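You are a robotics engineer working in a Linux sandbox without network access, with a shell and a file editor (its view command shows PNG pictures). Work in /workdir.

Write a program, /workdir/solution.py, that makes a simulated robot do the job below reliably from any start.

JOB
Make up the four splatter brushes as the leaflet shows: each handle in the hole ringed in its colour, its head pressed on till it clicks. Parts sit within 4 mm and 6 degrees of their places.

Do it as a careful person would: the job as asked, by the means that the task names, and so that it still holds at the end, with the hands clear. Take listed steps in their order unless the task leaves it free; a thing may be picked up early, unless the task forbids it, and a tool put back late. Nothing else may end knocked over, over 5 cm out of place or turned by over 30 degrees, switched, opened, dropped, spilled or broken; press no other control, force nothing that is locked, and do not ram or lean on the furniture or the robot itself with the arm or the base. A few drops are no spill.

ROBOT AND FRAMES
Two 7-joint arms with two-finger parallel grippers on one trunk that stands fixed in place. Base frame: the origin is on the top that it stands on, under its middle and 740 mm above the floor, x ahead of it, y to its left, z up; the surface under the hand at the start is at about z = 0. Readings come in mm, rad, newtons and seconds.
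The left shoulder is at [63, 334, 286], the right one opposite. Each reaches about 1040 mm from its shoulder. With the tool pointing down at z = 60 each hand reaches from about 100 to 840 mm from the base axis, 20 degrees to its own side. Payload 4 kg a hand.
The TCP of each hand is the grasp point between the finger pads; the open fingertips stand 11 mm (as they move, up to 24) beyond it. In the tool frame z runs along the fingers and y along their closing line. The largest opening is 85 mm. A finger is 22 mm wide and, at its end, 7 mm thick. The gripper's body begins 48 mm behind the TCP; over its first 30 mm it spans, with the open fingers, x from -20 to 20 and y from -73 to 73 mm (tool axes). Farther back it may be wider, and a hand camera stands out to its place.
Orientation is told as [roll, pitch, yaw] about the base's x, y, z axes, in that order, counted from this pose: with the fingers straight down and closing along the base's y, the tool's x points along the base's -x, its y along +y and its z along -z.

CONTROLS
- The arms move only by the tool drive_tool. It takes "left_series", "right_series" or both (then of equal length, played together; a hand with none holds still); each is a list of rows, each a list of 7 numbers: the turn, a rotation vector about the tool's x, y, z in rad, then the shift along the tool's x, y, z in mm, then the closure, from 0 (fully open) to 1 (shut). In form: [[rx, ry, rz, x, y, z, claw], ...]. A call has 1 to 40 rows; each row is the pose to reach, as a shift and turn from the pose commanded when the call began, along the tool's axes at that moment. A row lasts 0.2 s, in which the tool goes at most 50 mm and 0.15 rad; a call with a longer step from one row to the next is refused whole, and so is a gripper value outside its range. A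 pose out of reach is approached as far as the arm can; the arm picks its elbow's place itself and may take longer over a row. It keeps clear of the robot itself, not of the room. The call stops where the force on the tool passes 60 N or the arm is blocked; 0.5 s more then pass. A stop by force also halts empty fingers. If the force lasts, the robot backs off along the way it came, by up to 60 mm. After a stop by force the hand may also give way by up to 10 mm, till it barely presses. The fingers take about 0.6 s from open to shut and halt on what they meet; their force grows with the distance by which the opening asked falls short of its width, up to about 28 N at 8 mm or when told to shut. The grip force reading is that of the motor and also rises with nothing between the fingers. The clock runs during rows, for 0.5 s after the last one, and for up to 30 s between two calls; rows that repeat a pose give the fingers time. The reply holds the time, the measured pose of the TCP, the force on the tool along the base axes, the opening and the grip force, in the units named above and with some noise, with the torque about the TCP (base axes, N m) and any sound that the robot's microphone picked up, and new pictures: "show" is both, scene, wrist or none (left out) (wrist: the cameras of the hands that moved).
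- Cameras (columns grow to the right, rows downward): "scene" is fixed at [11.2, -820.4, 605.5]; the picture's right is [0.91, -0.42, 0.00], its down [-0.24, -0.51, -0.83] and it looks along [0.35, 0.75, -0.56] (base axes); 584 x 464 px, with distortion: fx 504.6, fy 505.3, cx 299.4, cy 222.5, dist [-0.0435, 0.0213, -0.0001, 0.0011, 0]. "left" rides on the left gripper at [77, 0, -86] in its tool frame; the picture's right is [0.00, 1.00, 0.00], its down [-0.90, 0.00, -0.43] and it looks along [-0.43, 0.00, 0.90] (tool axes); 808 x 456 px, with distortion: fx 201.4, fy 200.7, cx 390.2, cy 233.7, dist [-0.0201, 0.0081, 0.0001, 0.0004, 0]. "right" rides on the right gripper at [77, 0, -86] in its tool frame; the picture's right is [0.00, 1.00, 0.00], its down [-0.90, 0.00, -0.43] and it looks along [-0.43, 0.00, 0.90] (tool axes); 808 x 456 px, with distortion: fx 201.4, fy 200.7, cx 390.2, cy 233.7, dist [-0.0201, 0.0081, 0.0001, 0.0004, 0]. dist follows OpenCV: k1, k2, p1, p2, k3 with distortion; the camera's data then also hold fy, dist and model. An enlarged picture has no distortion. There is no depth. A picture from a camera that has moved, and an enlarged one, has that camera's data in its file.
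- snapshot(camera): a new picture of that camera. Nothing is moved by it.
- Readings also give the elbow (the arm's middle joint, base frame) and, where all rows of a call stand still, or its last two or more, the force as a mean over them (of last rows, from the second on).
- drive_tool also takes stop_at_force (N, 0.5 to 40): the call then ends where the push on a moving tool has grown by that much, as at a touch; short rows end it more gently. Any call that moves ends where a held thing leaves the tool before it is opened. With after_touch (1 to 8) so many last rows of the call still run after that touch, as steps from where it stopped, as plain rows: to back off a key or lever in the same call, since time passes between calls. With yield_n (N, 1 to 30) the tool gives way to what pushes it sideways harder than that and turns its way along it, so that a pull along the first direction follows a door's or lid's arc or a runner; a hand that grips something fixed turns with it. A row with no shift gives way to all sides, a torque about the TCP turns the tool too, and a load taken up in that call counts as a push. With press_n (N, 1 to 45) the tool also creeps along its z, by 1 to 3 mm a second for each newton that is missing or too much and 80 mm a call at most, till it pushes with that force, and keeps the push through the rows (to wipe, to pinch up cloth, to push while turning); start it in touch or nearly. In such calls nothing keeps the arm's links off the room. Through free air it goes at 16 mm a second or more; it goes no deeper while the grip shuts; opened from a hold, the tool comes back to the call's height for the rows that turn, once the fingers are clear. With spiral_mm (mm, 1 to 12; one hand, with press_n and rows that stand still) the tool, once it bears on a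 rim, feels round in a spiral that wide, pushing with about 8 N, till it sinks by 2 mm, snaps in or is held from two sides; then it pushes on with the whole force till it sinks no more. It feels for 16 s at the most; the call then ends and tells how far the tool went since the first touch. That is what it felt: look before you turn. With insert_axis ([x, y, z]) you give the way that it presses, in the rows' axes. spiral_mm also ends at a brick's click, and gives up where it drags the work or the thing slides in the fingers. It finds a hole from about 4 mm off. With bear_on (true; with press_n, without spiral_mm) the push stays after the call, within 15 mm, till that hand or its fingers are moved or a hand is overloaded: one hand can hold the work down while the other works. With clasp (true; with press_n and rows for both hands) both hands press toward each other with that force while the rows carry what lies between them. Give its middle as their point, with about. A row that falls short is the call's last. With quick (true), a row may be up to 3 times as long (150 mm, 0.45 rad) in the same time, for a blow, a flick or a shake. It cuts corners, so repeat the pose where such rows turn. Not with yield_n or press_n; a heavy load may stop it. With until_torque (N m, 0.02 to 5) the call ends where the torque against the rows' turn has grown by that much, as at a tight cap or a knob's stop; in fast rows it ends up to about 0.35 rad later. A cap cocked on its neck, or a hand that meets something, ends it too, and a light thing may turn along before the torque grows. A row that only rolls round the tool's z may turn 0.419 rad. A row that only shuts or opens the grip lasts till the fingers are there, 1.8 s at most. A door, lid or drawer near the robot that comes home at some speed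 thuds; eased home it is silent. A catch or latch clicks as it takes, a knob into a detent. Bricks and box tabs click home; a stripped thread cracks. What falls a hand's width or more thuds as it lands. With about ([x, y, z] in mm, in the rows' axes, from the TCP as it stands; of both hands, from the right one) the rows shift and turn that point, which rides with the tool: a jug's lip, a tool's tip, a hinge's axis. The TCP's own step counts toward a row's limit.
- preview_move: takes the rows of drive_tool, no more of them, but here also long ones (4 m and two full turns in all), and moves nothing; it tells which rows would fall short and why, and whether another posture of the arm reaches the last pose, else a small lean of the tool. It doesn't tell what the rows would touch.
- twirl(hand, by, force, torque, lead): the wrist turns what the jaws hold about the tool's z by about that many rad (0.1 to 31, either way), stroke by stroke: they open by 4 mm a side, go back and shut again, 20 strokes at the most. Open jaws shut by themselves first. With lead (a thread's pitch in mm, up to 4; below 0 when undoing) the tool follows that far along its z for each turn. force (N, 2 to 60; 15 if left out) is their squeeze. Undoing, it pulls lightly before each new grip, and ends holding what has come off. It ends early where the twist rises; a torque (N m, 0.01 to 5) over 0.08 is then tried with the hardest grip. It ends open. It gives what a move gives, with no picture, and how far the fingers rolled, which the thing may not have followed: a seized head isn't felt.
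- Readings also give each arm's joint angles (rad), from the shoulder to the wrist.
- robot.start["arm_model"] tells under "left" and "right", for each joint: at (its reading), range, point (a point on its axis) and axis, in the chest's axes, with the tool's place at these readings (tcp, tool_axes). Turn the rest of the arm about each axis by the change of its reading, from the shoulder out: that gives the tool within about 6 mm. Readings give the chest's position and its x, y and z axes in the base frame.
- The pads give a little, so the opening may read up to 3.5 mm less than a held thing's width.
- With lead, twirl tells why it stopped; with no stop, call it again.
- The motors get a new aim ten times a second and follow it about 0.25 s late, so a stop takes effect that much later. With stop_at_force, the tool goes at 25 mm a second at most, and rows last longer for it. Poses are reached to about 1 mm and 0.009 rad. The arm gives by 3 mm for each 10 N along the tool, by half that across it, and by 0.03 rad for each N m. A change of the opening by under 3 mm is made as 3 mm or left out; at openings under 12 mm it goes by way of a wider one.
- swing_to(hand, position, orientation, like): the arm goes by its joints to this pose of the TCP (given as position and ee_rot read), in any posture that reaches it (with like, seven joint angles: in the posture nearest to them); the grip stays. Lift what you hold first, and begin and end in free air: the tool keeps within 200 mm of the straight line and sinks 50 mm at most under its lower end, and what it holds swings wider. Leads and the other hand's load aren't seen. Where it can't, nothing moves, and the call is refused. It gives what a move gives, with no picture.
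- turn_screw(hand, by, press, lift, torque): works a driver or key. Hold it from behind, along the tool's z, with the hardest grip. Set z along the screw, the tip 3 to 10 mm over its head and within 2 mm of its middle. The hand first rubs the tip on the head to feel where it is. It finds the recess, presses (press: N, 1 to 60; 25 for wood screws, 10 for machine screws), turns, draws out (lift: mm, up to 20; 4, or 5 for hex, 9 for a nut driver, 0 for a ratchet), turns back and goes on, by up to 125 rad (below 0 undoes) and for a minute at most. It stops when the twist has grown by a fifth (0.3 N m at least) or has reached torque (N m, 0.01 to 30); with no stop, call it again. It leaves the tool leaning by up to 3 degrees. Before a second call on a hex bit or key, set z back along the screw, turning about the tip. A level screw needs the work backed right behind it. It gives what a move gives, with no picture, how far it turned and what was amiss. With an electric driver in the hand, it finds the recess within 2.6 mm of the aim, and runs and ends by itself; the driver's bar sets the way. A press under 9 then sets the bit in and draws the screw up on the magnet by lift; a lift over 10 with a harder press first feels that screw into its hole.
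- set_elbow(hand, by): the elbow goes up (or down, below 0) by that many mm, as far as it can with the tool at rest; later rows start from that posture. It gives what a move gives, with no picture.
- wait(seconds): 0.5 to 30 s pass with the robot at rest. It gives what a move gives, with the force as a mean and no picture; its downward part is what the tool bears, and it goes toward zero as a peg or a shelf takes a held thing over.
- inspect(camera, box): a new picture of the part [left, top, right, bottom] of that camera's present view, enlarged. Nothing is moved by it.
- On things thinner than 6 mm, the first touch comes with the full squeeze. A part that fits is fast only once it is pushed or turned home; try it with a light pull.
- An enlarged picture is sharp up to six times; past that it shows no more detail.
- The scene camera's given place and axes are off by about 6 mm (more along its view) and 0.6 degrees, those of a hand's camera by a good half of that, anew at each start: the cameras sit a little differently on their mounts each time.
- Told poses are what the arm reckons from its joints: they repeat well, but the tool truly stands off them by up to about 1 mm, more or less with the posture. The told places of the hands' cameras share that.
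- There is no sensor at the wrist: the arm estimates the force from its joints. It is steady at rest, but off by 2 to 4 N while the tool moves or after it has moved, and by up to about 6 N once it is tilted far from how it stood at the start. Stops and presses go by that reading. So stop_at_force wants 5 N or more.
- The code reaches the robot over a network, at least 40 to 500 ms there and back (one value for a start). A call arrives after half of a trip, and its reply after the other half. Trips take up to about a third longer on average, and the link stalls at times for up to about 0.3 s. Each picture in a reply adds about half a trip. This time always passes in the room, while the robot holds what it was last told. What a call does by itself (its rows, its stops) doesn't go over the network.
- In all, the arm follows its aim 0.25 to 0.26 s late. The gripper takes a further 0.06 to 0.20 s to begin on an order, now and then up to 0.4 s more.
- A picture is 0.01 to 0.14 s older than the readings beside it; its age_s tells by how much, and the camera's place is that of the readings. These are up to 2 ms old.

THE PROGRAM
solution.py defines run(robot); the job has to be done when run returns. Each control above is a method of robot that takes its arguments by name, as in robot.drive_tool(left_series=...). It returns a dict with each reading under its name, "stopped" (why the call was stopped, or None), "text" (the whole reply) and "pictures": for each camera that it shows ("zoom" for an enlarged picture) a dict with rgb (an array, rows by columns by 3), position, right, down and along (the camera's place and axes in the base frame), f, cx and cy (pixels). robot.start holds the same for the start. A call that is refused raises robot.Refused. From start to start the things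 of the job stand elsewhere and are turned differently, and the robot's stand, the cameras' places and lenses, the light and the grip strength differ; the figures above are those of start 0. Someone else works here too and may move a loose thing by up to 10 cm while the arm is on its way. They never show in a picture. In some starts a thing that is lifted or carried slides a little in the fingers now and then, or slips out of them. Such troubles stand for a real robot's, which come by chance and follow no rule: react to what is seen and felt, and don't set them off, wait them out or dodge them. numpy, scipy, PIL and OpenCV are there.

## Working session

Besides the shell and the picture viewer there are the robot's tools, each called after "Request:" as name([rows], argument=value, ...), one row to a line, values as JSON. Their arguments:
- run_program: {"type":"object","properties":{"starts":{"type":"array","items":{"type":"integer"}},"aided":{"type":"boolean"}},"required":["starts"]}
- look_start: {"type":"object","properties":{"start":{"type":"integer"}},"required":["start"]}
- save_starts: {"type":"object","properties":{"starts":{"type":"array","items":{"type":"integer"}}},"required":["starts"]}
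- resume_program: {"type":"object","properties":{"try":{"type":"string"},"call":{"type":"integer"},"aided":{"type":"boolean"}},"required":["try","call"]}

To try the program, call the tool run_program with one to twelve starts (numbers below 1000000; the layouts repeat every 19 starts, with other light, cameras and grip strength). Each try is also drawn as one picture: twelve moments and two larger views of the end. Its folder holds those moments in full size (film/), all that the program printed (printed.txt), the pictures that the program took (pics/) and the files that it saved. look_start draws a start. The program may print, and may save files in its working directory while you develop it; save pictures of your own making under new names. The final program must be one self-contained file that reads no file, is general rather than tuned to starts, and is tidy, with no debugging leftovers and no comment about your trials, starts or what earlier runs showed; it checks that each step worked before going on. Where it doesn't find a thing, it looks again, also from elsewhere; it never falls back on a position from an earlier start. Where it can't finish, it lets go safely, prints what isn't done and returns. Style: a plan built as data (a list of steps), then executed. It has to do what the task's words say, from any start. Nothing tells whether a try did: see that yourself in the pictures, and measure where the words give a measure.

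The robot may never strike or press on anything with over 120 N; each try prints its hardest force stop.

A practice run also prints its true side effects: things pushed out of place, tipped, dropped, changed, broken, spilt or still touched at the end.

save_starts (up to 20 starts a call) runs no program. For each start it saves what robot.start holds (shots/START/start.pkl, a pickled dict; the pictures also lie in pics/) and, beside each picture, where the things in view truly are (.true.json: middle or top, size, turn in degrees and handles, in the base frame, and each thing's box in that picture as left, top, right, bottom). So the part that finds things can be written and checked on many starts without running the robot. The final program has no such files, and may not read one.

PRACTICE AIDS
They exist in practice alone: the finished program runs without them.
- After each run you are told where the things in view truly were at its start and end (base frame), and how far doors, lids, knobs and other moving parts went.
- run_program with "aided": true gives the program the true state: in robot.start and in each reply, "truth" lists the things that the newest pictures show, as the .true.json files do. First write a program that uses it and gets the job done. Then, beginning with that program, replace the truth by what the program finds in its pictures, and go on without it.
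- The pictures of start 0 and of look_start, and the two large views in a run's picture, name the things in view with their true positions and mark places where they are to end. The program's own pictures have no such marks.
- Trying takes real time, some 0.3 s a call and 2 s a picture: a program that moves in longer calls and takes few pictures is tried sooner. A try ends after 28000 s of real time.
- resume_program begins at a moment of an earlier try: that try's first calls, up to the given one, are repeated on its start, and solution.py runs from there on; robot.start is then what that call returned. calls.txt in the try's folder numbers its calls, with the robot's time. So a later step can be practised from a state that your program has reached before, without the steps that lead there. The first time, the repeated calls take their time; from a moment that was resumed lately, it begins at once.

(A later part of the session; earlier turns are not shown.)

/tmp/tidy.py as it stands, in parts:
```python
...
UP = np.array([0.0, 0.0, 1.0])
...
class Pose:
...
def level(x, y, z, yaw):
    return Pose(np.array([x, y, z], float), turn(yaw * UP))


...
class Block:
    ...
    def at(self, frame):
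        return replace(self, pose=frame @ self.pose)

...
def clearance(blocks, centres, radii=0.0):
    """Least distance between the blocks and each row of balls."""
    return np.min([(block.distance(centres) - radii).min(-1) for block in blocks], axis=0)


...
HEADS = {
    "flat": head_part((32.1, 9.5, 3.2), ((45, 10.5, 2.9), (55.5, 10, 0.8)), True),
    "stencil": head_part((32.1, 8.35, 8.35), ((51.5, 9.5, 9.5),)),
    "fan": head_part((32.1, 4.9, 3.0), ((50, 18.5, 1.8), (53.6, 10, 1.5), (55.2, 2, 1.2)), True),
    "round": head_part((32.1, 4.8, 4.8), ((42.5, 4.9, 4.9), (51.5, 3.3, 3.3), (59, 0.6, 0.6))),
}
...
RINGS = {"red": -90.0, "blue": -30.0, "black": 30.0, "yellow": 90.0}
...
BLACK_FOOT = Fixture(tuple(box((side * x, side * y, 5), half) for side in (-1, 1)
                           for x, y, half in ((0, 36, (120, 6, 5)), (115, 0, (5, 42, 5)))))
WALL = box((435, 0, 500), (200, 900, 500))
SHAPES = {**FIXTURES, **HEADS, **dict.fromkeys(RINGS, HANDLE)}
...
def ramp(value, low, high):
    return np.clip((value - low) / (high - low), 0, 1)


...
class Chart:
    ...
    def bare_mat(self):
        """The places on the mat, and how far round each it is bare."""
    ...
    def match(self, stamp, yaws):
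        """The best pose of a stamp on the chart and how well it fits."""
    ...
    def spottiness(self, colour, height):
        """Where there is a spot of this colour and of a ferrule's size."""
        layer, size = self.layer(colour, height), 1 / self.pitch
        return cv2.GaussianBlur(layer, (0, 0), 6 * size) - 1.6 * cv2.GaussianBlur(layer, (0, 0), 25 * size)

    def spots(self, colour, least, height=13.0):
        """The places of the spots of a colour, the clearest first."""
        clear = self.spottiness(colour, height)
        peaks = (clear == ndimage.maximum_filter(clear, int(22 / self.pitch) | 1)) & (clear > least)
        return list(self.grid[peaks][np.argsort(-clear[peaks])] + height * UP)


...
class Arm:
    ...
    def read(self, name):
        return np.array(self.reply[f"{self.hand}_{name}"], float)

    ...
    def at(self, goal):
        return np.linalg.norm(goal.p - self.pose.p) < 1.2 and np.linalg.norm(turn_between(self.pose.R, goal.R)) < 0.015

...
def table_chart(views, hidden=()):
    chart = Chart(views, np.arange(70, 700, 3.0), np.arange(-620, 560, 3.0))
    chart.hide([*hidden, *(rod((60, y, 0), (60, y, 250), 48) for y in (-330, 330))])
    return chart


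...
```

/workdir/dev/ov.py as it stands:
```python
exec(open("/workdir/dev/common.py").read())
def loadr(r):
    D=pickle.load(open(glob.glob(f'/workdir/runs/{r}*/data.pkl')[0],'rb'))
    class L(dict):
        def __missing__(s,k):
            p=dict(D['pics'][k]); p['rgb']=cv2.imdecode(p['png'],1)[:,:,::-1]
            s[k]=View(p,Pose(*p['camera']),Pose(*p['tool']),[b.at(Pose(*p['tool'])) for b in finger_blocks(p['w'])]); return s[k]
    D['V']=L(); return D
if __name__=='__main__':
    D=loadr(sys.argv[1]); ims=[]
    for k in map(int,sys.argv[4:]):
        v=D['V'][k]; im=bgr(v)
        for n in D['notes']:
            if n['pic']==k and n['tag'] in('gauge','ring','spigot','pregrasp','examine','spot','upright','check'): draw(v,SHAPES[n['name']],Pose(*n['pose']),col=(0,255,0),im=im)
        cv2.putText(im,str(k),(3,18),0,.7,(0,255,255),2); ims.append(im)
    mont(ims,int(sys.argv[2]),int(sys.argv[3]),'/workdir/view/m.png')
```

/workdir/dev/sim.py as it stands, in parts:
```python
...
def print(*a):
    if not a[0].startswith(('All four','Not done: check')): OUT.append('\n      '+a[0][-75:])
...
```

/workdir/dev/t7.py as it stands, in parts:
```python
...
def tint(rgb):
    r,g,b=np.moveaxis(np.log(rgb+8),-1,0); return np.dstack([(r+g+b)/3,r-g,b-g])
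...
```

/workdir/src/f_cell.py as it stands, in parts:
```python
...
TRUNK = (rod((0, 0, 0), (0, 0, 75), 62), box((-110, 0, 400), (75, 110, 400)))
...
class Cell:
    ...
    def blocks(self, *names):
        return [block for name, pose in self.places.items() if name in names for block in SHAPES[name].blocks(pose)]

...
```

```bash
cd /workdir && cut -c1-200 runs/063_start336/log.txt | head -90
```

```text
[5 p1 1784s] follow stand [0.38 0.38 1.41] at [ 299.3 -152.    -0.1] tilt 0.0 yaw 29.0 err [-0.7 -1. ] true tilt 0 yaw 29.0
[12 p4 1809s] spot round [0.15 0.25] at [ 272.  -299.2   15.1] tilt 99.4 yaw 150.4 err [-0.  -0.2  0.1] true tilt 99 yaw 60.0
[18 p7 1835s] spot fan [0.27 0.14] at [ 532.1 -280.7    7.8] tilt 95.7 yaw -127.3 err [ 0.1 -0.7 -0.2] true tilt 96 yaw -129.0
[18 p7 1835s] spot round [0.06] at [ 547.2 -294.9   33.4] tilt 0.0 yaw 0.0 err [275.2   4.1  18.4] true tilt 99 yaw 60.0
[25 p10 1861s] spot fan [0.29 0.16] at [ 531.9 -280.4    7.4] tilt 95.5 yaw -129.0 err [-0.1 -0.4 -0.6] true tilt 96 yaw -129.0
[25 p10 1861s] spot round [0.06] at [ 542.9 -269.1    4.8] tilt 96.6 yaw -90.1 err [270.9  29.9 -10.2] true tilt 99 yaw 60.0
[28 p11 1876s] pregrasp fan [  0.34  -1.    13.24 125.     0.43   0.09  -0.45] at [ 532.  -281.     7.5] tilt 95.5 yaw -129.0 err [-0.  -1.  -0.5] true tilt 96 yaw -129.0
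   slide 29 [ -9.09  22.94 -36.27] left [ 0.71 -1.36  0.83] [-0.22 -0.2  -0.04] [-0.8 -2.8 -1.7]
[31 p11 1883s] shut fan [17.2 -0.7 -2.7 -2.2] at [ 532.  -281.     7.5] tilt 95.5 yaw -129.0 err [-0.  -1.  -0.5] true tilt 95 yaw -130.0
   slide 32 [ 0.  0. 60.] left [-0.7  0.8 -1.1] [ 0.05  0.1  -0.  ] [ 0.2 -0.9 -2.1]
[36 p12 1892s] gauge fan [ 0.43  0.69  0.15 -1.8   3.63] at [ 467.5 -368.9   57.9] tilt 93.7 yaw -147.5 err [ 0.5 -1.9  0.9] true tilt 94 yaw -148.0
[38 p12 1900s] down fan [ 0.31  0.8  -0.2   0.  ] at [ 466.5 -367.8    9.5] tilt 90.2 yaw -146.3 err [ 0.5 -2.8  0.5] true tilt 90 yaw -147.0
[49 p15 1931s] spot fan [0.31 0.14] at [ 466.6 -363.5    7.8] tilt 96.0 yaw -147.8 err [ 0.6 -0.5  0.8] true tilt 96 yaw -148.0
   slide 51 [  0.32  -0.39 -40.44] left [-0.48  0.31  1.06] [ 0.05 -0.14 -0.25] [-1.4  0.7 -1. ]
[53 p16 1945s] pregrasp fan [ 0.26 -1.    0.07 60.    0.62 -0.17  1.32] at [ 465.4 -362.7    7.6] tilt 96.0 yaw -147.9 err [-0.6  0.3  0.6] true tilt 96 yaw -148.0
[55 p16 1950s] shut fan [17.2 -0.2  0.8 -0.5] at [ 465.4 -362.7    7.6] tilt 96.0 yaw -147.9 err [-0.6  0.3  0.6] true tilt 96 yaw -148.0
[61 p17 1967s] gauge fan [ 0.31 -1.02  0.79  0.79 -0.26] at [ 466.3 -368.1   76.3] tilt 0.5 yaw 179.8 err [ 0.3 -0.1 -0.7] true tilt 0 yaw -179.0
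[63 p17 1974s] down fan [-0.15  0.8  -1.5  -0.9 ] at [ 465.8 -368.4   27.4] tilt 0.2 yaw 179.9 err [ 0.8 -0.4 -0.6] true tilt 0 yaw -180.0
[75 p20 2005s] upright fan 0.22 at [ 465.5 -367.9   27.1] tilt 0.0 yaw 177.6 err [ 0.5  0.1 -0.9] true tilt 0 yaw 179.0
[78 p21 2016s] pregrasp fan [ 0.28 -1.    0.    0.    0.27  0.78  0.06] at [ 465.2 -368.7   27.1] tilt 0.0 yaw 177.6 err [ 0.2 -0.7 -0.9] true tilt 0 yaw 179.0
[80 p21 2022s] shut fan [ 4.   2.  -0.2 -0.2] at [ 465.2 -368.7   27.1] tilt 0.0 yaw 177.6 err [ 0.2 -0.7 -0.9] true tilt 1 yaw 178.0
   STOPPED 81 drive_tool stopped in row 8 (right hand): the held thing left the tool; the commanded pose is now the measured one
Trouble while trying to press the fan head onto the black handle: the right hand was stopped: stopped in row 8 (right hand): the held thing left the tool; the commanded pose is now the measured one
[92 p24 2062s] follow stand [0.32 0.33 2.26] at [ 299.2 -152.6    0. ] tilt 0.0 yaw 29.1 err [-0.8 -1.6] true tilt 0 yaw 29.0
[99 p27 2090s] spot fan [0.06 0.06] at [ 249.4 -209.9   30. ] tilt 87.9 yaw -56.7 err [-215.6  158.1    2. ] true tilt 0 yaw 178.0
[108 p30 2122s] spot fan [ 0.11 -0.04] at [ 206.  -198.6   61.9] tilt 96.6 yaw 7.7 err [-259.   169.4   33.9] true tilt 0 yaw 178.0
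[117 p33 2151s] spot fan [0.15 0.  ] at [ 287.6 -156.5   57.8] tilt 98.2 yaw 9.6 err [-177.4  211.5   29.8] true tilt 0 yaw 178.0
[125 p36 2176s] spot round [0.06 0.13] at [ 238.9 -223.5   34.6] tilt 83.1 yaw 118.6 err [-33.1  75.5  19.6] true tilt 99 yaw 60.0
[131 p39 2198s] spot round [-0.01  0.02] at [ 383.9 -134.5   58.8] tilt 79.2 yaw 28.5 err [111.9 164.5  43.8] true tilt 99 yaw 60.0
[138 p42 2223s] spot round [0.02 0.11] at [ 331.6 -175.7   36.9] tilt 91.9 yaw 121.2 err [ 59.6 123.3  21.9] true tilt 99 yaw 60.0
[144 p45 2244s] spot fan [ 0.07 -0.03] at [ 255.1 -420.9   25.2] tilt 0.0 yaw 146.6 err [-209.9  -52.9   -2.8] true tilt 0 yaw 178.0
[152 p48 2272s] follow stand [0.29 0.29 3.47] at [ 300.9 -153.9    0. ] tilt 0.0 yaw 29.1 err [ 0.9 -2.9] true tilt 0 yaw 29.0
[160 p51 2298s] spot round [0.15 0.3 ] at [ 271.8 -298.6   14.7] tilt 98.2 yaw 149.7 err [-0.2  0.4 -0.3] true tilt 99 yaw 60.0
[166 p54 2320s] spot fan [0.1  0.01] at [ 389.8 -115.6   52.6] tilt 98.0 yaw 10.0 err [-75.2 252.4  24.6] true tilt 0 yaw 178.0
[173 p57 2345s] spot fan [ 0.12 -0.08] at [ 206.4 -196.8   56.5] tilt 96.6 yaw -178.2 err [-258.6  171.2   28.5] true tilt 0 yaw 178.0
[181 p60 2374s] spot round [0.04 0.09] at [ 308.6 -187.    35.1] tilt 97.5 yaw -66.2 err [ 36.6 112.   20.1] true tilt 99 yaw 60.0
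[189 p63 2401s] spot round [-0.77 -0.63] at [ 264.9 -174.    57.3] tilt 87.2 yaw -151.1 err [ -7.1 125.   42.3] true tilt 99 yaw 60.0
[197 p66 2427s] spot round [0.07 0.08] at [ 237.9 -220.5   32.1] tilt 97.0 yaw 116.9 err [-34.1  78.5  17.1] true tilt 99 yaw 60.0
[203 p69 2449s] spot round [0.07 0.09] at [ 276.5 -204.1   34.3] tilt 95.2 yaw 121.8 err [ 4.5 94.9 19.3] true tilt 99 yaw 60.0
[209 p72 2470s] spot fan [ 0.07 -0.04] at [ 234.6 -419.9   24.2] tilt 0.0 yaw 89.8 err [-230.4  -51.9   -3.8] true tilt 0 yaw 178.0
[217 p75 2495s] upright fan 0.09 at [ 325.2 -137.5  141.2] tilt 3.2 yaw 165.9 err [-139.8  230.5  113.2] true tilt 0 yaw 178.0
[223 p78 2513s] spot round [0.07 0.09] at [ 318.5 -130.5   63. ] tilt 93.8 yaw 29.1 err [ 46.5 168.5  48. ] true tilt 99 yaw 60.0
[231 p80 2534s] follow stand [0.31 0.32 0.36] at [ 299.6 -150.9   -0.1] tilt 0.0 yaw 28.5 err [-0.4  0.1] true tilt 0 yaw 29.0
[242 p83 2570s] spot round [0.13 0.24] at [ 271.9 -298.6   14.8] tilt 99.2 yaw 149.9 err [-0.1  0.4 -0.2] true tilt 99 yaw 60.0
[249 p86 2592s] spot fan [0.21 0.11] at [ 464.3 -367.9   27. ] tilt 0.0 yaw -2.9 err [-0.7  0.1 -1. ] true tilt 0 yaw 178.0
[255 p89 2612s] upright fan 0.22 at [ 464.7 -367.8   27.3] tilt 0.0 yaw -4.6 err [-0.3  0.2 -0.7] true tilt 0 yaw 178.0
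[259 p90 2632s] pregrasp fan [ 0.25 -1.    0.    0.   -0.18  0.06  0.04] at [ 464.5 -367.8   27.3] tilt 0.0 yaw -4.6 err [-0.5  0.2 -0.7] true tilt 0 yaw 178.0
   slide 260 [ -0.     0.63 -44.5 ] left [0.9  0.03 0.8 ] [-0.11  0.01 -0.27] [0.8 0.5 0.4]
   slide 261 [0.9  0.03 0.8 ] left [-0.9   0.53 -0.8 ] [ 0.4  -0.03  0.24] [0.1 1.4 1.9]
[262 p90 2638s] shut fan [4.  0.  1.4 1.5] at [ 464.5 -367.8   27.3] tilt 0.0 yaw -4.6 err [-0.5  0.2 -0.7] true tilt 0 yaw 176.0
   STOPPED 263 drive_tool stopped in row 8 (right hand): the held thing left the tool; the commanded pose is now the measured one
Trouble while trying to press the fan head onto the black handle: the right hand was stopped: stopped in row 8 (right hand): the held thing left the tool; the commanded pose is now the measured one
[274 p93 2663s] follow stand [0.33 0.34 3.3 ] at [ 299.7 -153.3    0.1] tilt 0.0 yaw 29.4 err [-0.3 -2.3] true tilt 0 yaw 29.0
[281 p96 2689s] spot round [0.05 0.11] at [ 336.5 -131.3   58.8] tilt 94.3 yaw -150.9 err [ 64.5 167.7  43.8] true tilt 99 yaw 60.0
[288 p99 2714s] spot round [-0.01  0.08] at [ 202.6 -165.1   11.2] tilt 90.4 yaw 124.1 err [-69.4 133.9  -3.8] true tilt 99 yaw 60.0
[296 p102 2742s] spot fan [ 0.11 -0.87] at [ 285.  -182.2   27.1] tilt 0.0 yaw 41.1 err [-179.   185.8   -0.9] true tilt 0 yaw 175.0
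[304 p105 2766s] spot fan [ 0.1  -0.02] at [ 234.8 -212.3   55.8] tilt 93.2 yaw 116.7 err [-229.2  155.7   27.8] true tilt 0 yaw 175.0
[313 p108 2797s] spot fan [ 0.1  -0.05] at [ 272.  -141.6   63.6] tilt 82.8 yaw -34.6 err [-192.   226.4   35.6] true tilt 0 yaw 175.0
[323 p111 2828s] spot fan [ 0.09 -0.03] at [ 244.6 -194.9   60.8] tilt 80.8 yaw 4.0 err [-219.4  173.1   32.8] true tilt 0 yaw 175.0
[329 p114 2849s] spot fan [ 0.06 -0.07] at [ 239.7 -381.9    6.8] tilt 99.1 yaw 90.9 err [-224.3  -13.9  -21.2] true tilt 0 yaw 175.0
[335 p117 2870s] spot fan [0.21 0.13] at [ 464.3 -368.1   28.7] tilt 0.0 yaw -4.8 err [ 0.3 -0.1  0.7] true tilt 0 yaw 175.0
[341 p120 2890s] upright fan 0.23 at [ 463.7 -367.7   27.4] tilt 0.0 yaw -0.0 err [-0.3  0.3 -0.6] true tilt 0 yaw 175.0
[344 p121 2897s] pregrasp fan [ 0.22 -1.    0.    0.   -0.25  0.16  0.05] at [ 463.5 -367.5   27.5] tilt 0.0 yaw -0.1 err [-0.5  0.5 -0.5] true tilt 0 yaw 175.0
[346 p121 2902s] shut fan [ 4.  -0.3  0.9  1.7] at [ 463.5 -367.5   27.5] tilt 0.0 yaw -0.1 err [-0.5 -0.5 -0.5] true tilt 0 yaw 180.0
[350 p122 2917s] gauge fan [ 0.36 -0.04 -0.48  1.32 -0.18] at [ 325.5 -136.7  189. ] tilt 0.6 yaw -151.7 err [0.5 0.3 0. ] true tilt 2 yaw 28.0
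[350 p122 2917s] spigot black [ 0.23 -0.53 -0.69  0.02] at [ 325.5 -137.5   72.8] tilt 0.7 yaw -38.7 err [-0.5 -1.5 -1.2] true tilt 0 yaw -137.0
[352 p123 2919s] gauge fan [ 0.36  0.12 -0.15 -0.22  0.  ] at [ 325.3 -137.3  173.9] tilt 0.1 yaw -151.6 err [ 0.3 -0.3  0.9] true tilt 1 yaw 28.0
[352 p123 2919s] spigot black [0.23 0.64 0.65 0.01] at [ 326.  -136.9   72.8] tilt 0.7 yaw -38.7 err [ 0.  -0.9 -1.2] true tilt 0 yaw -137.0
[353 p123 2925s] mount fan [ 8.76 -0.7  -0.2   1.1 ] at [ 326.  -137.   150.8] tilt 0.2 yaw -151.5 err [ 0.   0.  -0.2] true tilt 1 yaw 28.0
   slide 354 [-0.28  0.36 -2.4 ] left [ 0.32 -0.04 -1.2 ] [ 0.09 -0.02  0.3 ] [-0.3 -0.3  3.2]
   slide 355 [ 0.32 -0.04 -3.6 ] left [-0.48 -0.24 -2.6 ] [0.06 0.03 0.3 ] [ 0.  -0.4  8. ]
   slide 356 [-0.48 -0.24 -5.  ] left [-0.98  0.06 -4.6 ] [0.01 0.13 0.18] [-0.1 -0.3 10.1]
   slide 357 [-0.98  0.06 -7.  ] left [-0.98 -0.24 -6.  ] [-0.05  0.23  0.18] [-0.1 -0.7 13.7]
   slide 358 [-0.98 -0.24 -8.4 ] left [-0.68 -0.14 -4.5 ] [0.01 0.13 0.3 ] [ 0.1 -1.1 10.6]
[358 p123 2933s] press fan [ 1.   5.   3.6  0.8 -0.9  9.5] at [ 326.6 -136.4  143.3] tilt 0.1 yaw -151.6 err [0.6 0.6 0.3] true tilt 1 yaw 28.0
[369 p126 2966s] upright fan 0.22 at [ 325.9 -136.8  142.5] tilt 2.7 yaw -152.8 err [-0.1 -0.8 -0.5] true tilt 1 yaw 28.0
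[376 p129 2987s] spot round [0.3] at [ 271.9 -299.2   15.2] tilt 100.0 yaw 150.1 err [-0.1 -0.2  0.2] true tilt 99 yaw 60.0
[379 p130 2995s] pregrasp round [ 0.36 -1.    3.55 45.    0.61  0.13  0.56] at [ 271.7 -298.4   15.3] tilt 100.0 yaw 150.0 err [-0.3  0.6  0.3] true tilt 99 yaw 60.0
[381 p130 3000s] shut round [16.8  0.2  0.7  1.6] at [ 271.7 -298.4   15.3] tilt 100.0 yaw 150.0 err [-0.3  0.6  0.3] true tilt 99 yaw 61.0
[386 p131 3018s] gauge round [ 0.38  0.07  0.09 -0.   -0.88] at [ 429.4 -367.8   78.5] tilt 0.9 yaw -0.1 err [ 0.4  0.2 -0.5] true tilt 1 yaw 90.0
[388 p131 3025s] down round [ 0.32 -0.2   2.1   1.7 ] at [ 429.7 -367.4   29.8] tilt 0.0 yaw -0.2 err [-0.3  0.6 -0.2] true tilt 0 yaw 90.0
   slide 389 [0. 0. 0.] left [ 1.1 -0.4  0.4] [ 0.   -0.   -0.11] [0.1 1.6 1.7]
[400 p134 3057s] upright round 0.22 at [ 428.8 -367.7   28.9] tilt 0.0 yaw -0.1 err [-0.2  0.3 -1.1] true tilt 0 yaw 90.0
[403 p135 3063s] pregrasp round [ 0.24 -1.    0.    0.   -0.21  0.22  0.05] at [ 428.6 -367.4   28.9] tilt 0.0 yaw -0.1 err [-0.4  0.6 -1.1] true tilt 0 yaw 90.0
[405 p135 3068s] shut round [ 9.7  0.7  1.1 -1.1] at [ 428.6 -367.4   28.9] tilt 0.0 yaw -0.1 err [-0.4 -0.4 -1.1] true tilt 1 yaw 89.0
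[409 p136 3079s] gauge round [ 0.28  0.31 -0.2  -1.25  0.35] at [ 379.2 -107.9  194.7] tilt 0.2 yaw 28.9 err [-0.8  0.1  0.7] true tilt 1 yaw 119.0
[409 p136 3079s] spigot yellow [ 0.28  0.19 -0.38  0.01] at [ 378.5 -107.7   74.4] tilt 0.2 yaw -16.4 err [-0.5 -0.7  0.4] true tilt 0 yaw -112.0
[411 p137 3081s] gauge round [ 0.29  0.08 -0.08 -0.16 -0.01] at [ 378.8 -107.3  178.4] tilt 0.3 yaw 29.1 err [-0.2 -0.3  0.4] true tilt 1 yaw 119.0
[411 p137 3081s] spigot yellow [ 0.24 -0.93  0.16  0.01] at [ 377.6 -107.3   74.4] tilt 0.2 yaw -16.4 err [-1.4 -0.3  0.4] true tilt 0 yaw -112.0
[412 p137 3087s] mount round [5.03 1.7  1.9  1.1 ] at [ 377.8 -106.7  150.5] tilt 0.2 yaw 29.1 err [-0.2  0.3  0.5] true tilt 1 yaw 119.0
```

```bash
cd /workdir && cat > dev/slips.py <<'E'
import glob,re,sys,collections
T=collections.defaultdict(lambda:[0,0,0]); ev=[]
for f in sorted(glob.glob('/workdir/runs/0*/log.txt')):
    run=f.split('/')[-2]
    if int(run[:3])<int(sys.argv[1]): continue
    L=open(f).read().split('\n'); cur=None; slant=None
    if any('FAULT' in l for l in L): continue
    for k,l in enumerate(L):
        m=re.match(r'\[(\d+) p\d+ (\d+)s\] (\w+) (\w+) \[?([^\]]*)\]?',l)
        if m and m[3]=='pregrasp': slant=float(m[5].split()[3])
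        if m and m[3]=='shut':
            name=m[4] if m[4] in('flat','fan','round','stencil') else 'handle'
            cur=(name,'top' if slant<5 else 'side',int(m[1]),float(m[5].split()[0])); T[cur[:2]][0]+=1
        s=re.match(r'\s+STOPPED (\d+) (\w+) (.*)left the tool',l)
        if s and cur:
            T[cur[:2]][1]+=1; ev.append((run,*cur,int(s[1])-cur[2],s[2],s[3][:22])); cur=None
        elif cur and ('turned in the fingers' in l or 'not where it was in the' in l): T[cur[:2]][2]+=1; ev.append((run,*cur,'turned'))
for k,v in sorted(T.items()): print(k,'takes %d, out %d, turned %d'%tuple(v))
for e in ev: print(*e)
E
python dev/slips.py 40
```

```text
('fan', 'side') takes 73, out 17, turned 1
('fan', 'top') takes 46, out 5, turned 0
('flat', 'side') takes 49, out 0, turned 0
('flat', 'top') takes 42, out 4, turned 0
('handle', 'side') takes 172, out 0, turned 0
('round', 'side') takes 53, out 2, turned 2
('round', 'top') takes 38, out 1, turned 0
('stencil', 'side') takes 51, out 1, turned 0
('stencil', 'top') takes 42, out 4, turned 0
044_start118 stencil top 301 18.0 2 swing_to stopped (right hand): 
044_start118 fan side 424 17.1 3 swing_to stopped (right hand): 
044_start118 fan side 461 17.1 4 swing_to stopped (right hand): 
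044_start118 fan side 495 17.7 3 swing_to stopped (right hand): 
052_start302 stencil side 290 16.8 3 swing_to stopped (right hand): 
052_start302 stencil top 350 18.4 3 swing_to stopped (right hand): 
052_start303 fan side 366 17.1 turned
052_start303 fan side 408 17.1 1 drive_tool stopped in row 4 (righ
052_start303 round side 528 16.3 turned
052_start304 fan side 366 17.1 5 drive_tool stopped in row 4 (righ
052_start306 flat top 246 4.9 2 swing_to stopped (right hand): 
052_start306 flat top 355 4.9 15 drive_tool stopped in row 3 (righ
052_start306 fan side 598 17.1 6 drive_tool stopped in row 4 (left
057_start315 flat top 263 4.8 1 drive_tool stopped in row 6 (righ
057_start315 stencil top 369 16.8 2 swing_to stopped (right hand): 
057_start315 fan side 463 18.4 2 swing_to stopped (right hand): 
057_start317 fan top 432 4.2 2 swing_to stopped (right hand): 
057_start318 stencil top 345 17.2 3 swing_to stopped (right hand): 
057_start319 fan side 389 16.8 3 swing_to stopped (left hand): t
057_start320 flat top 248 5.0 2 swing_to stopped (right hand): 
057_start320 fan side 793 16.8 3 swing_to stopped (right hand): 
057_start320 round side 888 16.5 3 swing_to stopped (right hand): 
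057_start321 round top 448 10.4 3 swing_to stopped (right hand): 
057_start322 fan side 376 18.5 2 swing_to stopped (right hand): 
057_start322 fan side 432 17.0 1 drive_tool stopped in row 8 (righ
057_start322 fan side 464 17.0 7 drive_tool stopped in row 7 (righ
060_start334 round side 480 17.1 turned
060_start336 fan side 394 17.2 7 drive_tool stopped in row 1 (righ
060_start336 fan top 457 4.0 1 drive_tool stopped in row 7 (righ
060_start336 fan top 545 4.0 3 swing_to stopped (right hand): 
060_start337 fan side 384 17.2 1 drive_tool stopped in row 8 (righ
060_start340 fan side 361 16.8 1 drive_tool stopped in row 4 (righ
060_start341 fan side 352 18.4 2 swing_to stopped (right hand): 
060_start341 fan side 385 17.2 4 drive_tool stopped in row 5 (righ
060_start341 round side 642 17.2 1 drive_tool stopped in row 6 (righ
063_start336 fan top 80 4.0 1 drive_tool stopped in row 8 (righ
063_start336 fan top 262 4.0 1 drive_tool stopped in row 8 (righ
```

```bash
cd /workdir && cat > /tmp/sl.py <<'E'
import glob,re,sys,collections,numpy as np
for f in sorted(glob.glob('/workdir/runs/0*/log.txt')):
    run=f.split('/')[-2]
    if int(run[:3])<40 or int(run[:3])>60: continue
    L=open(f).read().split('\n')
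    if any('FAULT' in l for l in L): continue
    out=[]; cur=None
    for l in L:
        m=re.match(r'\[(\d+) p\d+ (\d+)s\] (\w+) (\w+) \[?([^\]]*)\]?',l)
        if m and m[3]=='pregrasp': slant=float(m[5].split()[3])
        if m and m[3]=='shut': out.append([m[4][:2]+('^' if slant<5 else ''),0,0,'']); cur=out[-1]
        if m and m[3]=='gauge' and cur:
            v=list(map(float,m[5].split()))
            if np.linalg.norm(v[1:4])>cur[1]: cur[1]=np.linalg.norm(v[1:4]); cur[2]=v[4]
        if 'left the tool' in l and 'STOPPED' in l and cur: cur[3]='X'
    print(run[4:].replace('start',''),' '.join('%s%s'%(n,x or ':%.0f'%d) for n,d,a,x in out))
E
python /tmp/sl.py
```

```text
114 re:1 bl:2 bl:2 ye:2 fl:0 fl^:0 st:3 st^:1 fa:1 fa:1 fa^:1 ro:0 ro^:1
116 re:2 bl:0 bl:1 ye:1 fl:3 fl^:1 st:1 st^:2 fa:0 fa^:1 ro:0 ro:1 ro^:0
117 re:2 bl:2 bl:0 ye:2 fl:1 fl:1 fl^:1 st:3 st^:0 fa:1 fa^:0 ro:0 ro^:1
118 re:3 bl:1 bl:5 ye:2 fl:3 fl^:1 st:1 st^X st:1 st:1 st^:1 faX faX faX fa:0 fa^:1 ro:1 ro^:1
210 re:1 bl:1 bl:1 bl:1 ye:2
210 re:9 bl:7 bl:9 ye:8
70 re:7 bl:6 bl:10 ye:8
300 re:2 bl:2 bl:2 ye:2 fl:1 fl:1 fl^:1 st:1 st^:1 fa:6 fa^:1 fa^:0 ro:1 ro^:0 ro^:0
301 re:3 bl:3 bl:0 ye:3 fl:1 fl^:1 st:1 st^:1 fa:3 fa^:2 ro:1 ro^:0
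302 re:2 bl:1 bl:1 ye:1 fl:2 fl^:1 stX st:4 st^X st:0 st:1 st^:0 fa:1 fa^:1 ro:1 ro^:1
303 re:3 bl:3 bl:2 ye:2 fl:1 fl^:2 st:0 st^:0 fa:0 fa:13 faX fa:1 fa^:1 ro:1 ro:9 ro^:0 fa^:0
304 re:3 bl:0 bl:2 ye:2 fl:0 fl^:1 st:1 st^:1 faX fa:1 fa^:2
305 re:0 bl:1 bl:5 bl:2 ye:2 fl:3 fl^:1 st:0 st:1 st^:1 fa:0 fa:0 fa^:1 ro:2 ro^:0
306 re:1 bl:2 bl:0 ye:1 fl:0 fl^X fl^X fl^:0 st:0 st^:17 faX fa:1 fa:1 fa:0 fa:1 fa:1 fa^:1 ro:0 ro^:1
307 re:1 bl:1 bl:1 ye:2 fl:0 fl:5 fl^:1 st:0 st^:1 fa:1 fa^:3 ro:1 ro^:1
308 re:1 bl:1 bl:2 ye:3 fl:1 fl^:0 st:1 st^:1 fa:1 fa^:0 ro:0 ro:1 ro^:1
309 re:1 bl:1 bl:2 ye:1 fl:0 fl^:1 st:5 st^:1 fa:1 fa^:1 fa^:0 ro:1 ro^:1
312 bl:2
314 bl:2
315 re:3 bl:3 bl:3 ye:3 fl:3 fl^X fl^:1 st:1 st^X st:0 st^:1 faX fa:0 fa^:2 ro:0 ro^:1
316 re:2 bl:1 bl:2 bl:1 ye:3 fl:1 fl:1 fl^:2 st:0 st:0 st^:0 fa:1 fa:0 fa^:0 ro:0 ro:1 ro^:1
317 re:1 bl:2 bl:2 ye:1 fl:1 fl^:3 st:0 st:1 st^:1 fa:3 fa^X fa^:1 ro:0 ro^:1
318 re:1 bl:1 bl:1 ye:2 fl:2 fl:1 fl^:1 st:1 st^X st^:0 fa:1 fa^:2 ro:2 ro^:0
319 re:2 bl:1 bl:2 ye:2 fl:0 fl:1 fl^:1 st:1 st^:2 faX
320 re:1 bl:2 bl:1 ye:5 fl:1 fl^X fl^:1 st:6 st^:1 faX fa:0 fa^:1 roX ro^:1
321 re:2 bl:1 bl:1 ye:4 fl:2 fl^:1 st:5 st^:0 fa:3 fa^:1 ro:0 ro^X ro:1 ro:1 ro^:1
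322 re:1 re:7 bl:1 bl:2 ye:5 fl:0 fl^:1 st:1 st^:3 faX fa:1 faX faX fa:0 fa^:3 ro:0 ro:0 ro^:0
323 re:1 bl:2 bl:1 ye:3 fl:1 fl^:2 st:1 st^:0 fa:1 fa:1 fa^:5 ro:2 ro^:1
324 re:1 bl:0 bl:1 ye:3 fl:1 fl^:1 st:1 st:1 st^:1 fa:2 fa:0 fa^:1 ro:2 ro^:1
325 re:1 bl:5 bl:0 ye:2 fl:1 fl^:0 st:0 st^:0 fa:0 fa^:1 ro:1 ro^:1
326 re:3 bl:2 bl:1 ye:2 fl:1 fl:0 fl^:1 st:0 st^:0 fa:1 fa^:1 ro:0 ro^:1
331 re:2 bl:1 bl:2 ye:2 fl:1 fl^:1 st:1 st^:0 fa:1 fa^:0 fa^:0 ro:0 ro^:1
332 re:1 bl:2 bl:1 ye:1 fl:0 fl:0 fl^:1 st:0 st:1 st^:1 fa:2 fa^:1 ro:1 ro^:1
333 re:1 bl:1 bl:2 ye:1 fl:1 fl^:1 st:1 st:0 st^:1 fa:0 fa:1 fa^:1 ro:1 ro^:0
334 re:2 bl:1 bl:1 ye:2 fl:1 fl^:1 st:0 st^:0 fa:0 fa:1 fa^:1 ro:7 ro^:2
335 re:1 bl:6 bl:2 ye:2 fl:1 fl:1 fl^:1 st:1 st:1 st^:1 fa:0 fa:0 fa^:1 ro:0 ro:1 ro^:1
336 re:2 re:2 bl:1 bl:3 ye:2 fl:4 fl^:1 st:1 st^:2 faX fa:2 fa^X fa^X
337 re:2 bl:1 bl:2 ye:1 fl:0 fl:0 fl^:1 st:0 st^:0 faX fa:0 fa^:0 ro:0 ro^:1
338 re:1 bl:1 bl:1 ye:2 fl:0 fl:1 fl^:1 st:1 st^:0 fa:1 fa^:1 ro:1 ro^:1
339 re:1 bl:0 bl:1 ye:2 fl:1 fl^:1 st:1 st^:0 fa:0 fa:0 fa^:1 ro:1 ro^:1
340 re:3 bl:2 bl:2 ye:1 fl:1 fl^:1 st:0 st^:1 faX fa:0 fa^:1 ro:2 ro^:0
341 re:3 bl:3 bl:2 ye:3 fl:1 fl^:1 st:0 st^:1 faX faX fa:0 fa^:1 ro:1 ro:1 ro:0 ro:0 ro:0 ro:0 ro:0 roX ro:2 ro:2 ro^:1
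342 re:1 re:2 bl:2 bl:1 ye:2 fl:1 fl^:1 st:1 st^:1 fa:1 fa:1 fa^:1 ro:0 ro^:1
```

```bash
cd /workdir && OMP_NUM_THREADS=1 python dev/ov.py 063_start336 3 520 22 23 24 46 47 48 91 92 93
```

```text
(no output)
```

View /workdir/view/m.png

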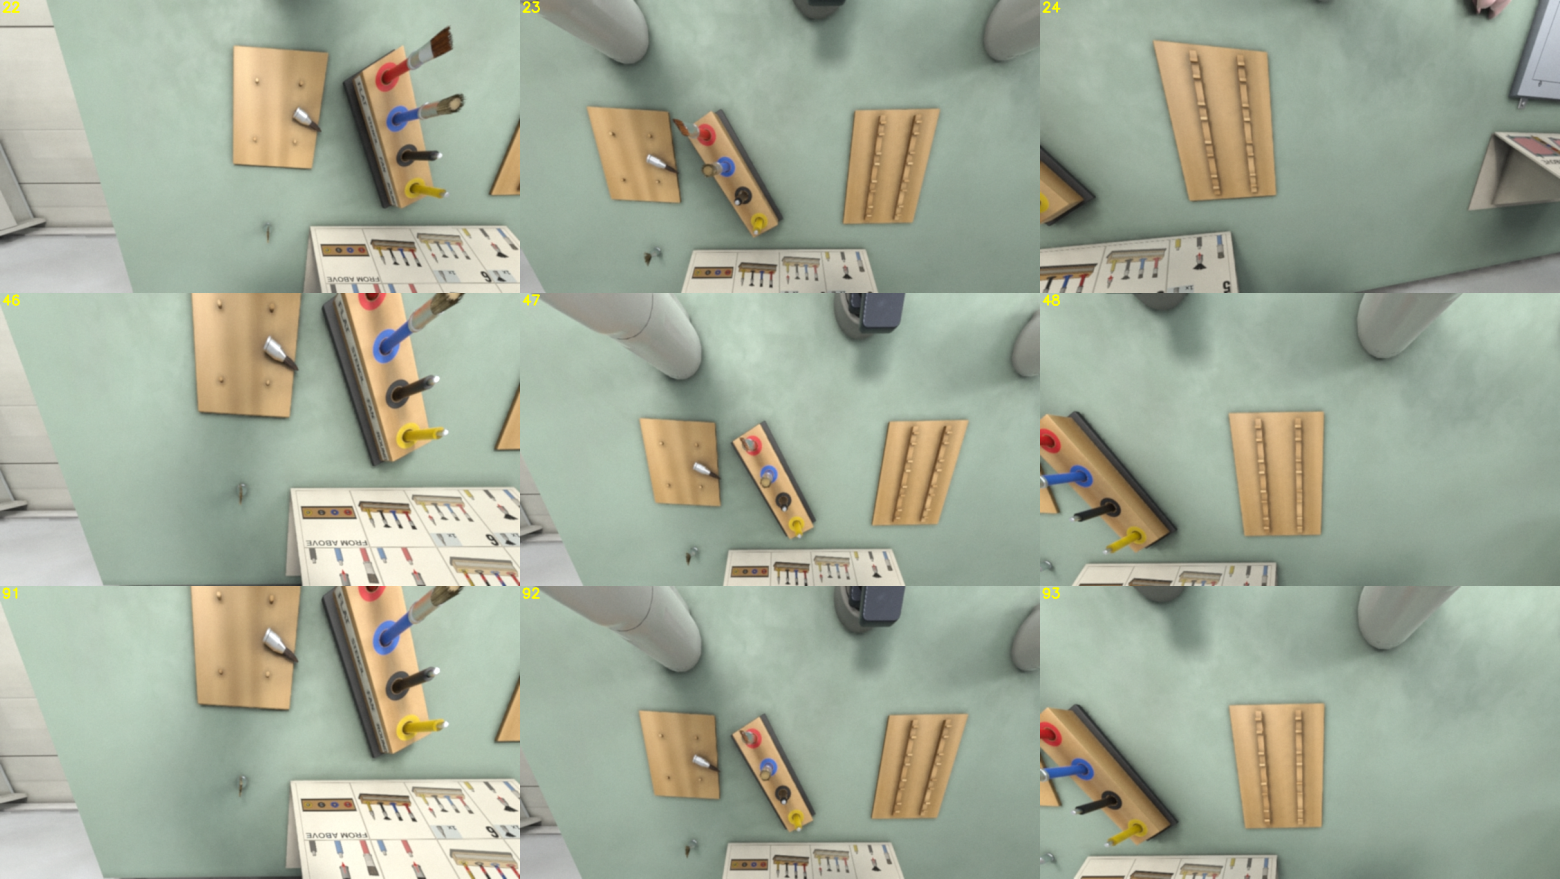

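```bash
cd /workdir && cat > dev/t53.py <<'E'
import sys; ARGS=sys.argv[1:]; sys.argv=['x']; __name__='x'
exec(open('/workdir/dev/ov.py').read())
def specks(tint,k=41):
    light=np.clip(45*tint[...,0],0,255).astype(np.uint8)
    return ramp(cv2.absdiff(light,cv2.medianBlur(light,k)),4,10).astype(np.float32)
runs=[f.split('/')[-2] for f in sorted(glob.glob('/workdir/runs/0[56]*/data.pkl')) if int(f.split('/')[-2][:3]) in (52,57,58,59,60,63)]
for r in runs[int(ARGS[0])::2]:
    D=loadr(r); N=D['notes']
    for n in N:
        if n['tag']=='fixture' and n['name']=='leaflet':
            k=n['pic']; ks=[j for j in range(max(k-2,0),k+1) if D['pics'][j]['tool'][0][2]>330 and D['pics'][j]['f']<400]
            T=D['pics'][k]['truth']
            if len(ks)<2 or any(h not in T for h in HEADS) or k<10: continue
            pl={m['name']:Pose(*m['pose']) for m in N if m['tag']=='fixture' and m['pic']==k}
            if 'stand' not in pl: continue
            inst=[h for h in (*RINGS,*HEADS) if h in T and T[h]['centre'][2]>70 and T[h]['tilt']<5]
            for h in inst: pl[h]=level(*T[h]['centre'][:2],20.5 if h in RINGS else 115.5,0)
            B=lambda *ns:[b for m in ns if m in pl for b in SHAPES[m].blocks(pl[m])]
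            views=[D['V'][j] for j in ks]
            try: ch=table_chart(views,B('leaflet',*inst)+BLACK_FOOT.blocks(pl['stand']))
            except Exception as e: print(r,k,e); continue
            for c,t in zip(ch.colours,ch.tints): c['speck']=specks(t)
            table=cv2.convexHull(ch.bare_mat()[0][:,:2].astype(np.float32))
            things=[*TRUNK,*B(*pl),WALL.at(pl['leaflet'])]
            loose=[h for h in HEADS if h not in inst]; hs=[h for h in RINGS if h not in inst and h in T]
            out=''
            for cl,h0 in (('thing',13),('speck',13),('speck',30)):
                S=ch.spottiness(cl,h0); sp=[s for s in ch.spots(cl,0.06,h0) if cv2.pointPolygonTest(table,s[:2].tolist(),False)>=0 and clearance(things,(s*[1,1,0]+13*UP)[None])>12]
                val=lambda s:S[int(round((s[0]-70)/3)),int(round((s[1]+620)/3))]
                d=lambda s,h:np.linalg.norm(s[:2]-T[h]['centre'][:2])
                false=[val(s) for s in sp if all(d(s,h)>40 for h in loose) and all(d(s,h)>70 for h in hs)]
                up=[(h,*([(round(val(s),2),round(d(s,h))) for s in sp if d(s,h)<30]+[(0,0)])[0]) for h in loose if T[h]['tilt']<10 and T[h]['centre'][2]<40]
                out+=' | %s%d false %s %s'%(cl,h0,np.round(false[:3],2),' '.join('%s %.2f/%d'%u for u in up))
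            print(r[:3],r[9:],k,out,flush=True)
            D['V'].clear()
E
(OMP_NUM_THREADS=1 python dev/t53.py 0 > /tmp/s0.txt 2>&1 &); OMP_NUM_THREADS=1 python dev/t53.py 1 > /tmp/s1.txt 2>&1; sleep 20; wc -l /tmp/s0.txt /tmp/s1.txt; cat /tmp/s0.txt /tmp/s1.txt | grep -E "fan|flat|round|stencil|Error" | cut -c1-200; echo; cat /tmp/s0.txt /tmp/s1.txt | grep -vE "fan|flat|round|stencil" | head -50 | cut -c1-150
```

```text
   90 /tmp/s0.txt
   84 /tmp/s1.txt
  174 total
052 306 73  | thing13 false [] flat 0.00/0 | speck13 false [0.35 0.21 0.17] flat 0.00/0 | speck30 false [0.28 0.22 0.17] flat 0.00/0
052 306 94  | thing13 false [] flat 0.32/6 | speck13 false [0.18 0.16 0.09] flat 0.00/0 | speck30 false [0.18 0.17 0.16] flat 0.00/0
057 315 77  | thing13 false [] flat 0.39/15 | speck13 false [0.21 0.2  0.17] flat 0.00/0 | speck30 false [0.24 0.21 0.18] flat 0.00/0
057 317 115  | thing13 false [] fan 0.25/18 | speck13 false [0.11 0.1  0.07] fan 0.00/0 | speck30 false [0.17 0.11 0.09] fan 0.00/0
063 336 24  | thing13 false [] fan 0.21/13 | speck13 false [0.2  0.17 0.16] fan 0.00/0 | speck30 false [0.19 0.17 0.16] fan 0.00/0
063 336 48  | thing13 false [] fan 0.24/10 | speck13 false [0.17 0.15 0.15] fan 0.00/0 | speck30 false [0.25 0.16 0.15] fan 0.00/0
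063 336 80  | thing13 false [] fan 0.44/13 | speck13 false [0.22 0.18 0.16] fan 0.00/0 | speck30 false [0.26 0.22 0.14] fan 0.00/0
063 336 93  | thing13 false [] fan 0.21/9 | speck13 false [0.18 0.15 0.14] fan 0.00/0 | speck30 false [0.23 0.18 0.15] fan 0.00/0
052 303 142  | thing13 false [] round 0.28/17 | speck13 false [0.19 0.12 0.12] round 0.00/0 | speck30 false [0.22 0.19 0.13] round 0.00/0
057 318 96  | thing13 false [] stencil 0.60/12 | speck13 false [] stencil 0.00/0 | speck30 false [0.26 0.21 0.15] stencil 0.00/0
057 320 77  | thing13 false [0.11 0.09] flat 0.30/9 | speck13 false [0.18 0.11] flat 0.00/0 | speck30 false [0.35 0.23 0.17] flat 0.00/0
057 320 97  | thing13 false [] flat 0.63/15 | speck13 false [0.27 0.27 0.23] flat 0.00/0 | speck30 false [0.23 0.23 0.22] flat 0.00/0
057 320 127  | thing13 false [] flat 0.55/12 | speck13 false [0.23 0.19 0.19] flat 0.00/0 | speck30 false [0.24 0.18 0.17] flat 0.00/0
057 320 157  | thing13 false [0.25 0.24 0.2 ] flat 0.30/9 | speck13 false [0.17 0.14 0.12] flat 0.00/0 | speck30 false [0.26 0.18 0.12] flat 0.00/0
057 320 189  | thing13 false [] flat 0.64/15 | speck13 false [0.29 0.25 0.23] flat 0.00/0 | speck30 false [0.28 0.24 0.23] flat 0.00/0
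057 320 207  | thing13 false [0.12] flat 0.30/9 | speck13 false [0.23 0.2  0.19] flat 0.00/0 | speck30 false [0.24 0.2  0.17] flat 0.00/0
057 320 240  | thing13 false [] flat 0.44/13 | speck13 false [0.28 0.28 0.19] flat 0.00/0 | speck30 false [0.23 0.22 0.18] flat 0.00/0
057 320 312  | thing13 false [0.21 0.14] round 0.26/14 | speck13 false [0.21 0.18] round 0.00/0 | speck30 false [0.33 0.23 0.2 ] round 0.00/0
060 334 127  | thing13 false [] round 0.14/7 | speck13 false [0.22 0.19 0.15] round 0.00/0 | speck30 false [0.24 0.19 0.18] round 0.00/0
060 336 121  | thing13 false [] fan 0.23/18 | speck13 false [0.17 0.14 0.1 ] fan 0.00/0 | speck30 false [0.2  0.19 0.16] fan 0.00/0

052 300 15  | thing13 false []  | speck13 false [0.2  0.16 0.09]  | speck30 false [0.24 0.19 0.15] 
052 300 49  | thing13 false []  | speck13 false [0.14]  | speck30 false [0.24 0.18 0.07] 
052 302 15  | thing13 false []  | speck13 false [0.22 0.12 0.12]  | speck30 false [0.25 0.21 0.13] 
052 302 49  | thing13 false []  | speck13 false [0.25 0.23 0.22]  | speck30 false [0.25 0.23 0.22] 
052 302 81  | thing13 false []  | speck13 false [0.19 0.18]  | speck30 false [0.24 0.2  0.18] 
052 302 96  | thing13 false [0.14 0.13]  | speck13 false []  | speck30 false [0.21 0.12] 
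052 302 136  | thing13 false []  | speck13 false [0.24 0.23 0.21]  | speck30 false [0.26 0.24 0.22] 
052 304 15  | thing13 false []  | speck13 false [0.09 0.09]  | speck30 false [0.25 0.2  0.09] 
052 304 49  | thing13 false []  | speck13 false [0.17 0.08]  | speck30 false [0.19 0.17 0.07] 
052 304 95  | thing13 false []  | speck13 false [0.22 0.1 ]  | speck30 false [0.2  0.18 0.15] 
052 304 112  | thing13 false [0.46 0.4  0.37]  | speck13 false [0.09]  | speck30 false [0.26 0.06] 
052 304 114  | thing13 false [0.45 0.42 0.38]  | speck13 false [0.09 0.06]  | speck30 false [0.08] 
052 304 117  | thing13 false [0.45 0.35 0.34]  | speck13 false [0.25 0.22 0.14]  | speck30 false [0.28 0.21 0.07] 
052 304 120  | thing13 false [0.53 0.19 0.14]  | speck13 false [0.13]  | speck30 false [] 
052 304 122  | thing13 false [0.49 0.4  0.4 ]  | speck13 false [0.06 0.06]  | speck30 false [0.07] 
052 304 125  | thing13 false [0.42 0.37 0.36]  | speck13 false [0.23 0.21 0.15]  | speck30 false [0.25 0.2  0.09] 
052 304 128  | thing13 false [0.53 0.48 0.21]  | speck13 false [0.14]  | speck30 false [] 
052 304 130  | thing13 false [0.53 0.48 0.45]  | speck13 false [0.15 0.13 0.07]  | speck30 false [0.14 0.12] 
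052 304 133  | thing13 false [0.51 0.35 0.24]  | speck13 false [0.2  0.2  0.13]  | speck30 false [0.21 0.2  0.09] 
052 304 136  | thing13 false [0.54 0.2  0.15]  | speck13 false [0.1]  | speck30 false [0.28 0.06] 
052 304 138  | thing13 false [0.43 0.41 0.36]  | speck13 false [0.07 0.06]  | speck30 false [0.08] 
052 306 15  | thing13 false [0.12]  | speck13 false [0.11 0.09]  | speck30 false [0.2  0.12 0.08] 
052 306 49  | thing13 false []  | speck13 false [0.19 0.14]  | speck30 false [0.21 0.2  0.18] 
052 306 118  | thing13 false []  | speck13 false [0.19 0.14]  | speck30 false [0.19 0.19 0.19] 
052 306 139  | thing13 false []  | speck13 false [0.27 0.22 0.15]  | speck30 false [0.22 0.22 0.15] 
052 306 195  | thing13 false []  | speck13 false [0.32 0.22 0.16]  | speck30 false [0.24 0.22 0.17] 
052 308 15  | thing13 false []  | speck13 false [0.22 0.2  0.15]  | speck30 false [0.24 0.2  0.1 ] 
052 308 49  | thing13 false []  | speck13 false [0.27 0.2  0.19]  | speck30 false [0.22 0.19 0.14] 
057 315 15  | thing13 false []  | speck13 false [0.2  0.12 0.11]  | speck30 false [0.24 0.2  0.11] 
057 315 53  | thing13 false []  | speck13 false [0.39 0.14 0.13]  | speck30 false [0.41 0.16 0.15] 
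057 315 101  | thing13 false []  | speck13 false []  | speck30 false [0.25 0.21 0.2 ] 
057 315 124  | thing13 false []  | speck13 false [0.38 0.14 0.11]  | speck30 false [0.38 0.15 0.15] 
057 317 15  | thing13 false []  | speck13 false [0.14 0.12 0.08]  | speck30 false [0.25 0.21 0.14] 
057 317 53  | thing13 false []  | speck13 false [0.2  0.2  0.16]  | speck30 false [0.25 0.21 0.2 ] 
057 317 86  | thing13 false []  | speck13 false [0.22 0.2  0.19]  | speck30 false [0.22 0.21 0.19] 
057 319 15  | thing13 false []  | speck13 false [0.2  0.16 0.11]  | speck30 false [0.24 0.21 0.15] 
057 319 53  | thing13 false []  | speck13 false [0.24 0.21 0.09]  | speck30 false [0.24 0.24 0.21] 
057 319 105  | thing13 false []  | speck13 false [0.24 0.22 0.17]  | speck30 false [0.24 0.23 0.2 ] 
057 319 114  | thing13 false []  | speck13 false [0.09]  | speck30 false [0.24 0.2  0.07] 
057 319 119  | thing13 false []  | speck13 false [0.24 0.22 0.11]  | speck30 false [0.23 0.23 0.21] 
057 319 125  | thing13 false []  | speck13 false [0.24 0.21 0.15]  | speck30 false [0.25 0.23 0.19] 
057 319 131  | thing13 false []  | speck13 false [0.07]  | speck30 false [0.24 0.21 0.2 ] 
057 321 15  | thing13 false []  | speck13 false [0.13 0.09]  | speck30 false [0.25 0.21 0.13] 
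057 321 53  | thing13 false []  | speck13 false [0.24 0.24 0.23]  | speck30 false [0.26 0.25 0.24] 
057 321 119  | thing13 false []  | speck13 false [0.24 0.21 0.15]  | speck30 false [0.24 0.2  0.17] 
057 323 15  | thing13 false []  | speck13 false [0.21 0.12 0.07]  | speck30 false [0.24 0.21 0.08] 
057 323 53  | thing13 false []  | speck13 false [0.22 0.22 0.08]  | speck30 false [0.26 0.22 0.22] 
057 325 15  | thing13 false []  | speck13 false [0.18 0.15 0.1 ]  | speck30 false [0.18 0.15 0.09] 
057 325 53  | thing13 false []  | speck13 false [0.2  0.18 0.17]  | speck30 false [0.2  0.17 0.15] 
058 319 15  | thing13 false [0.08]  | speck13 false [0.21 0.16]  | speck30 false [0.24 0.21 0.14] 
```

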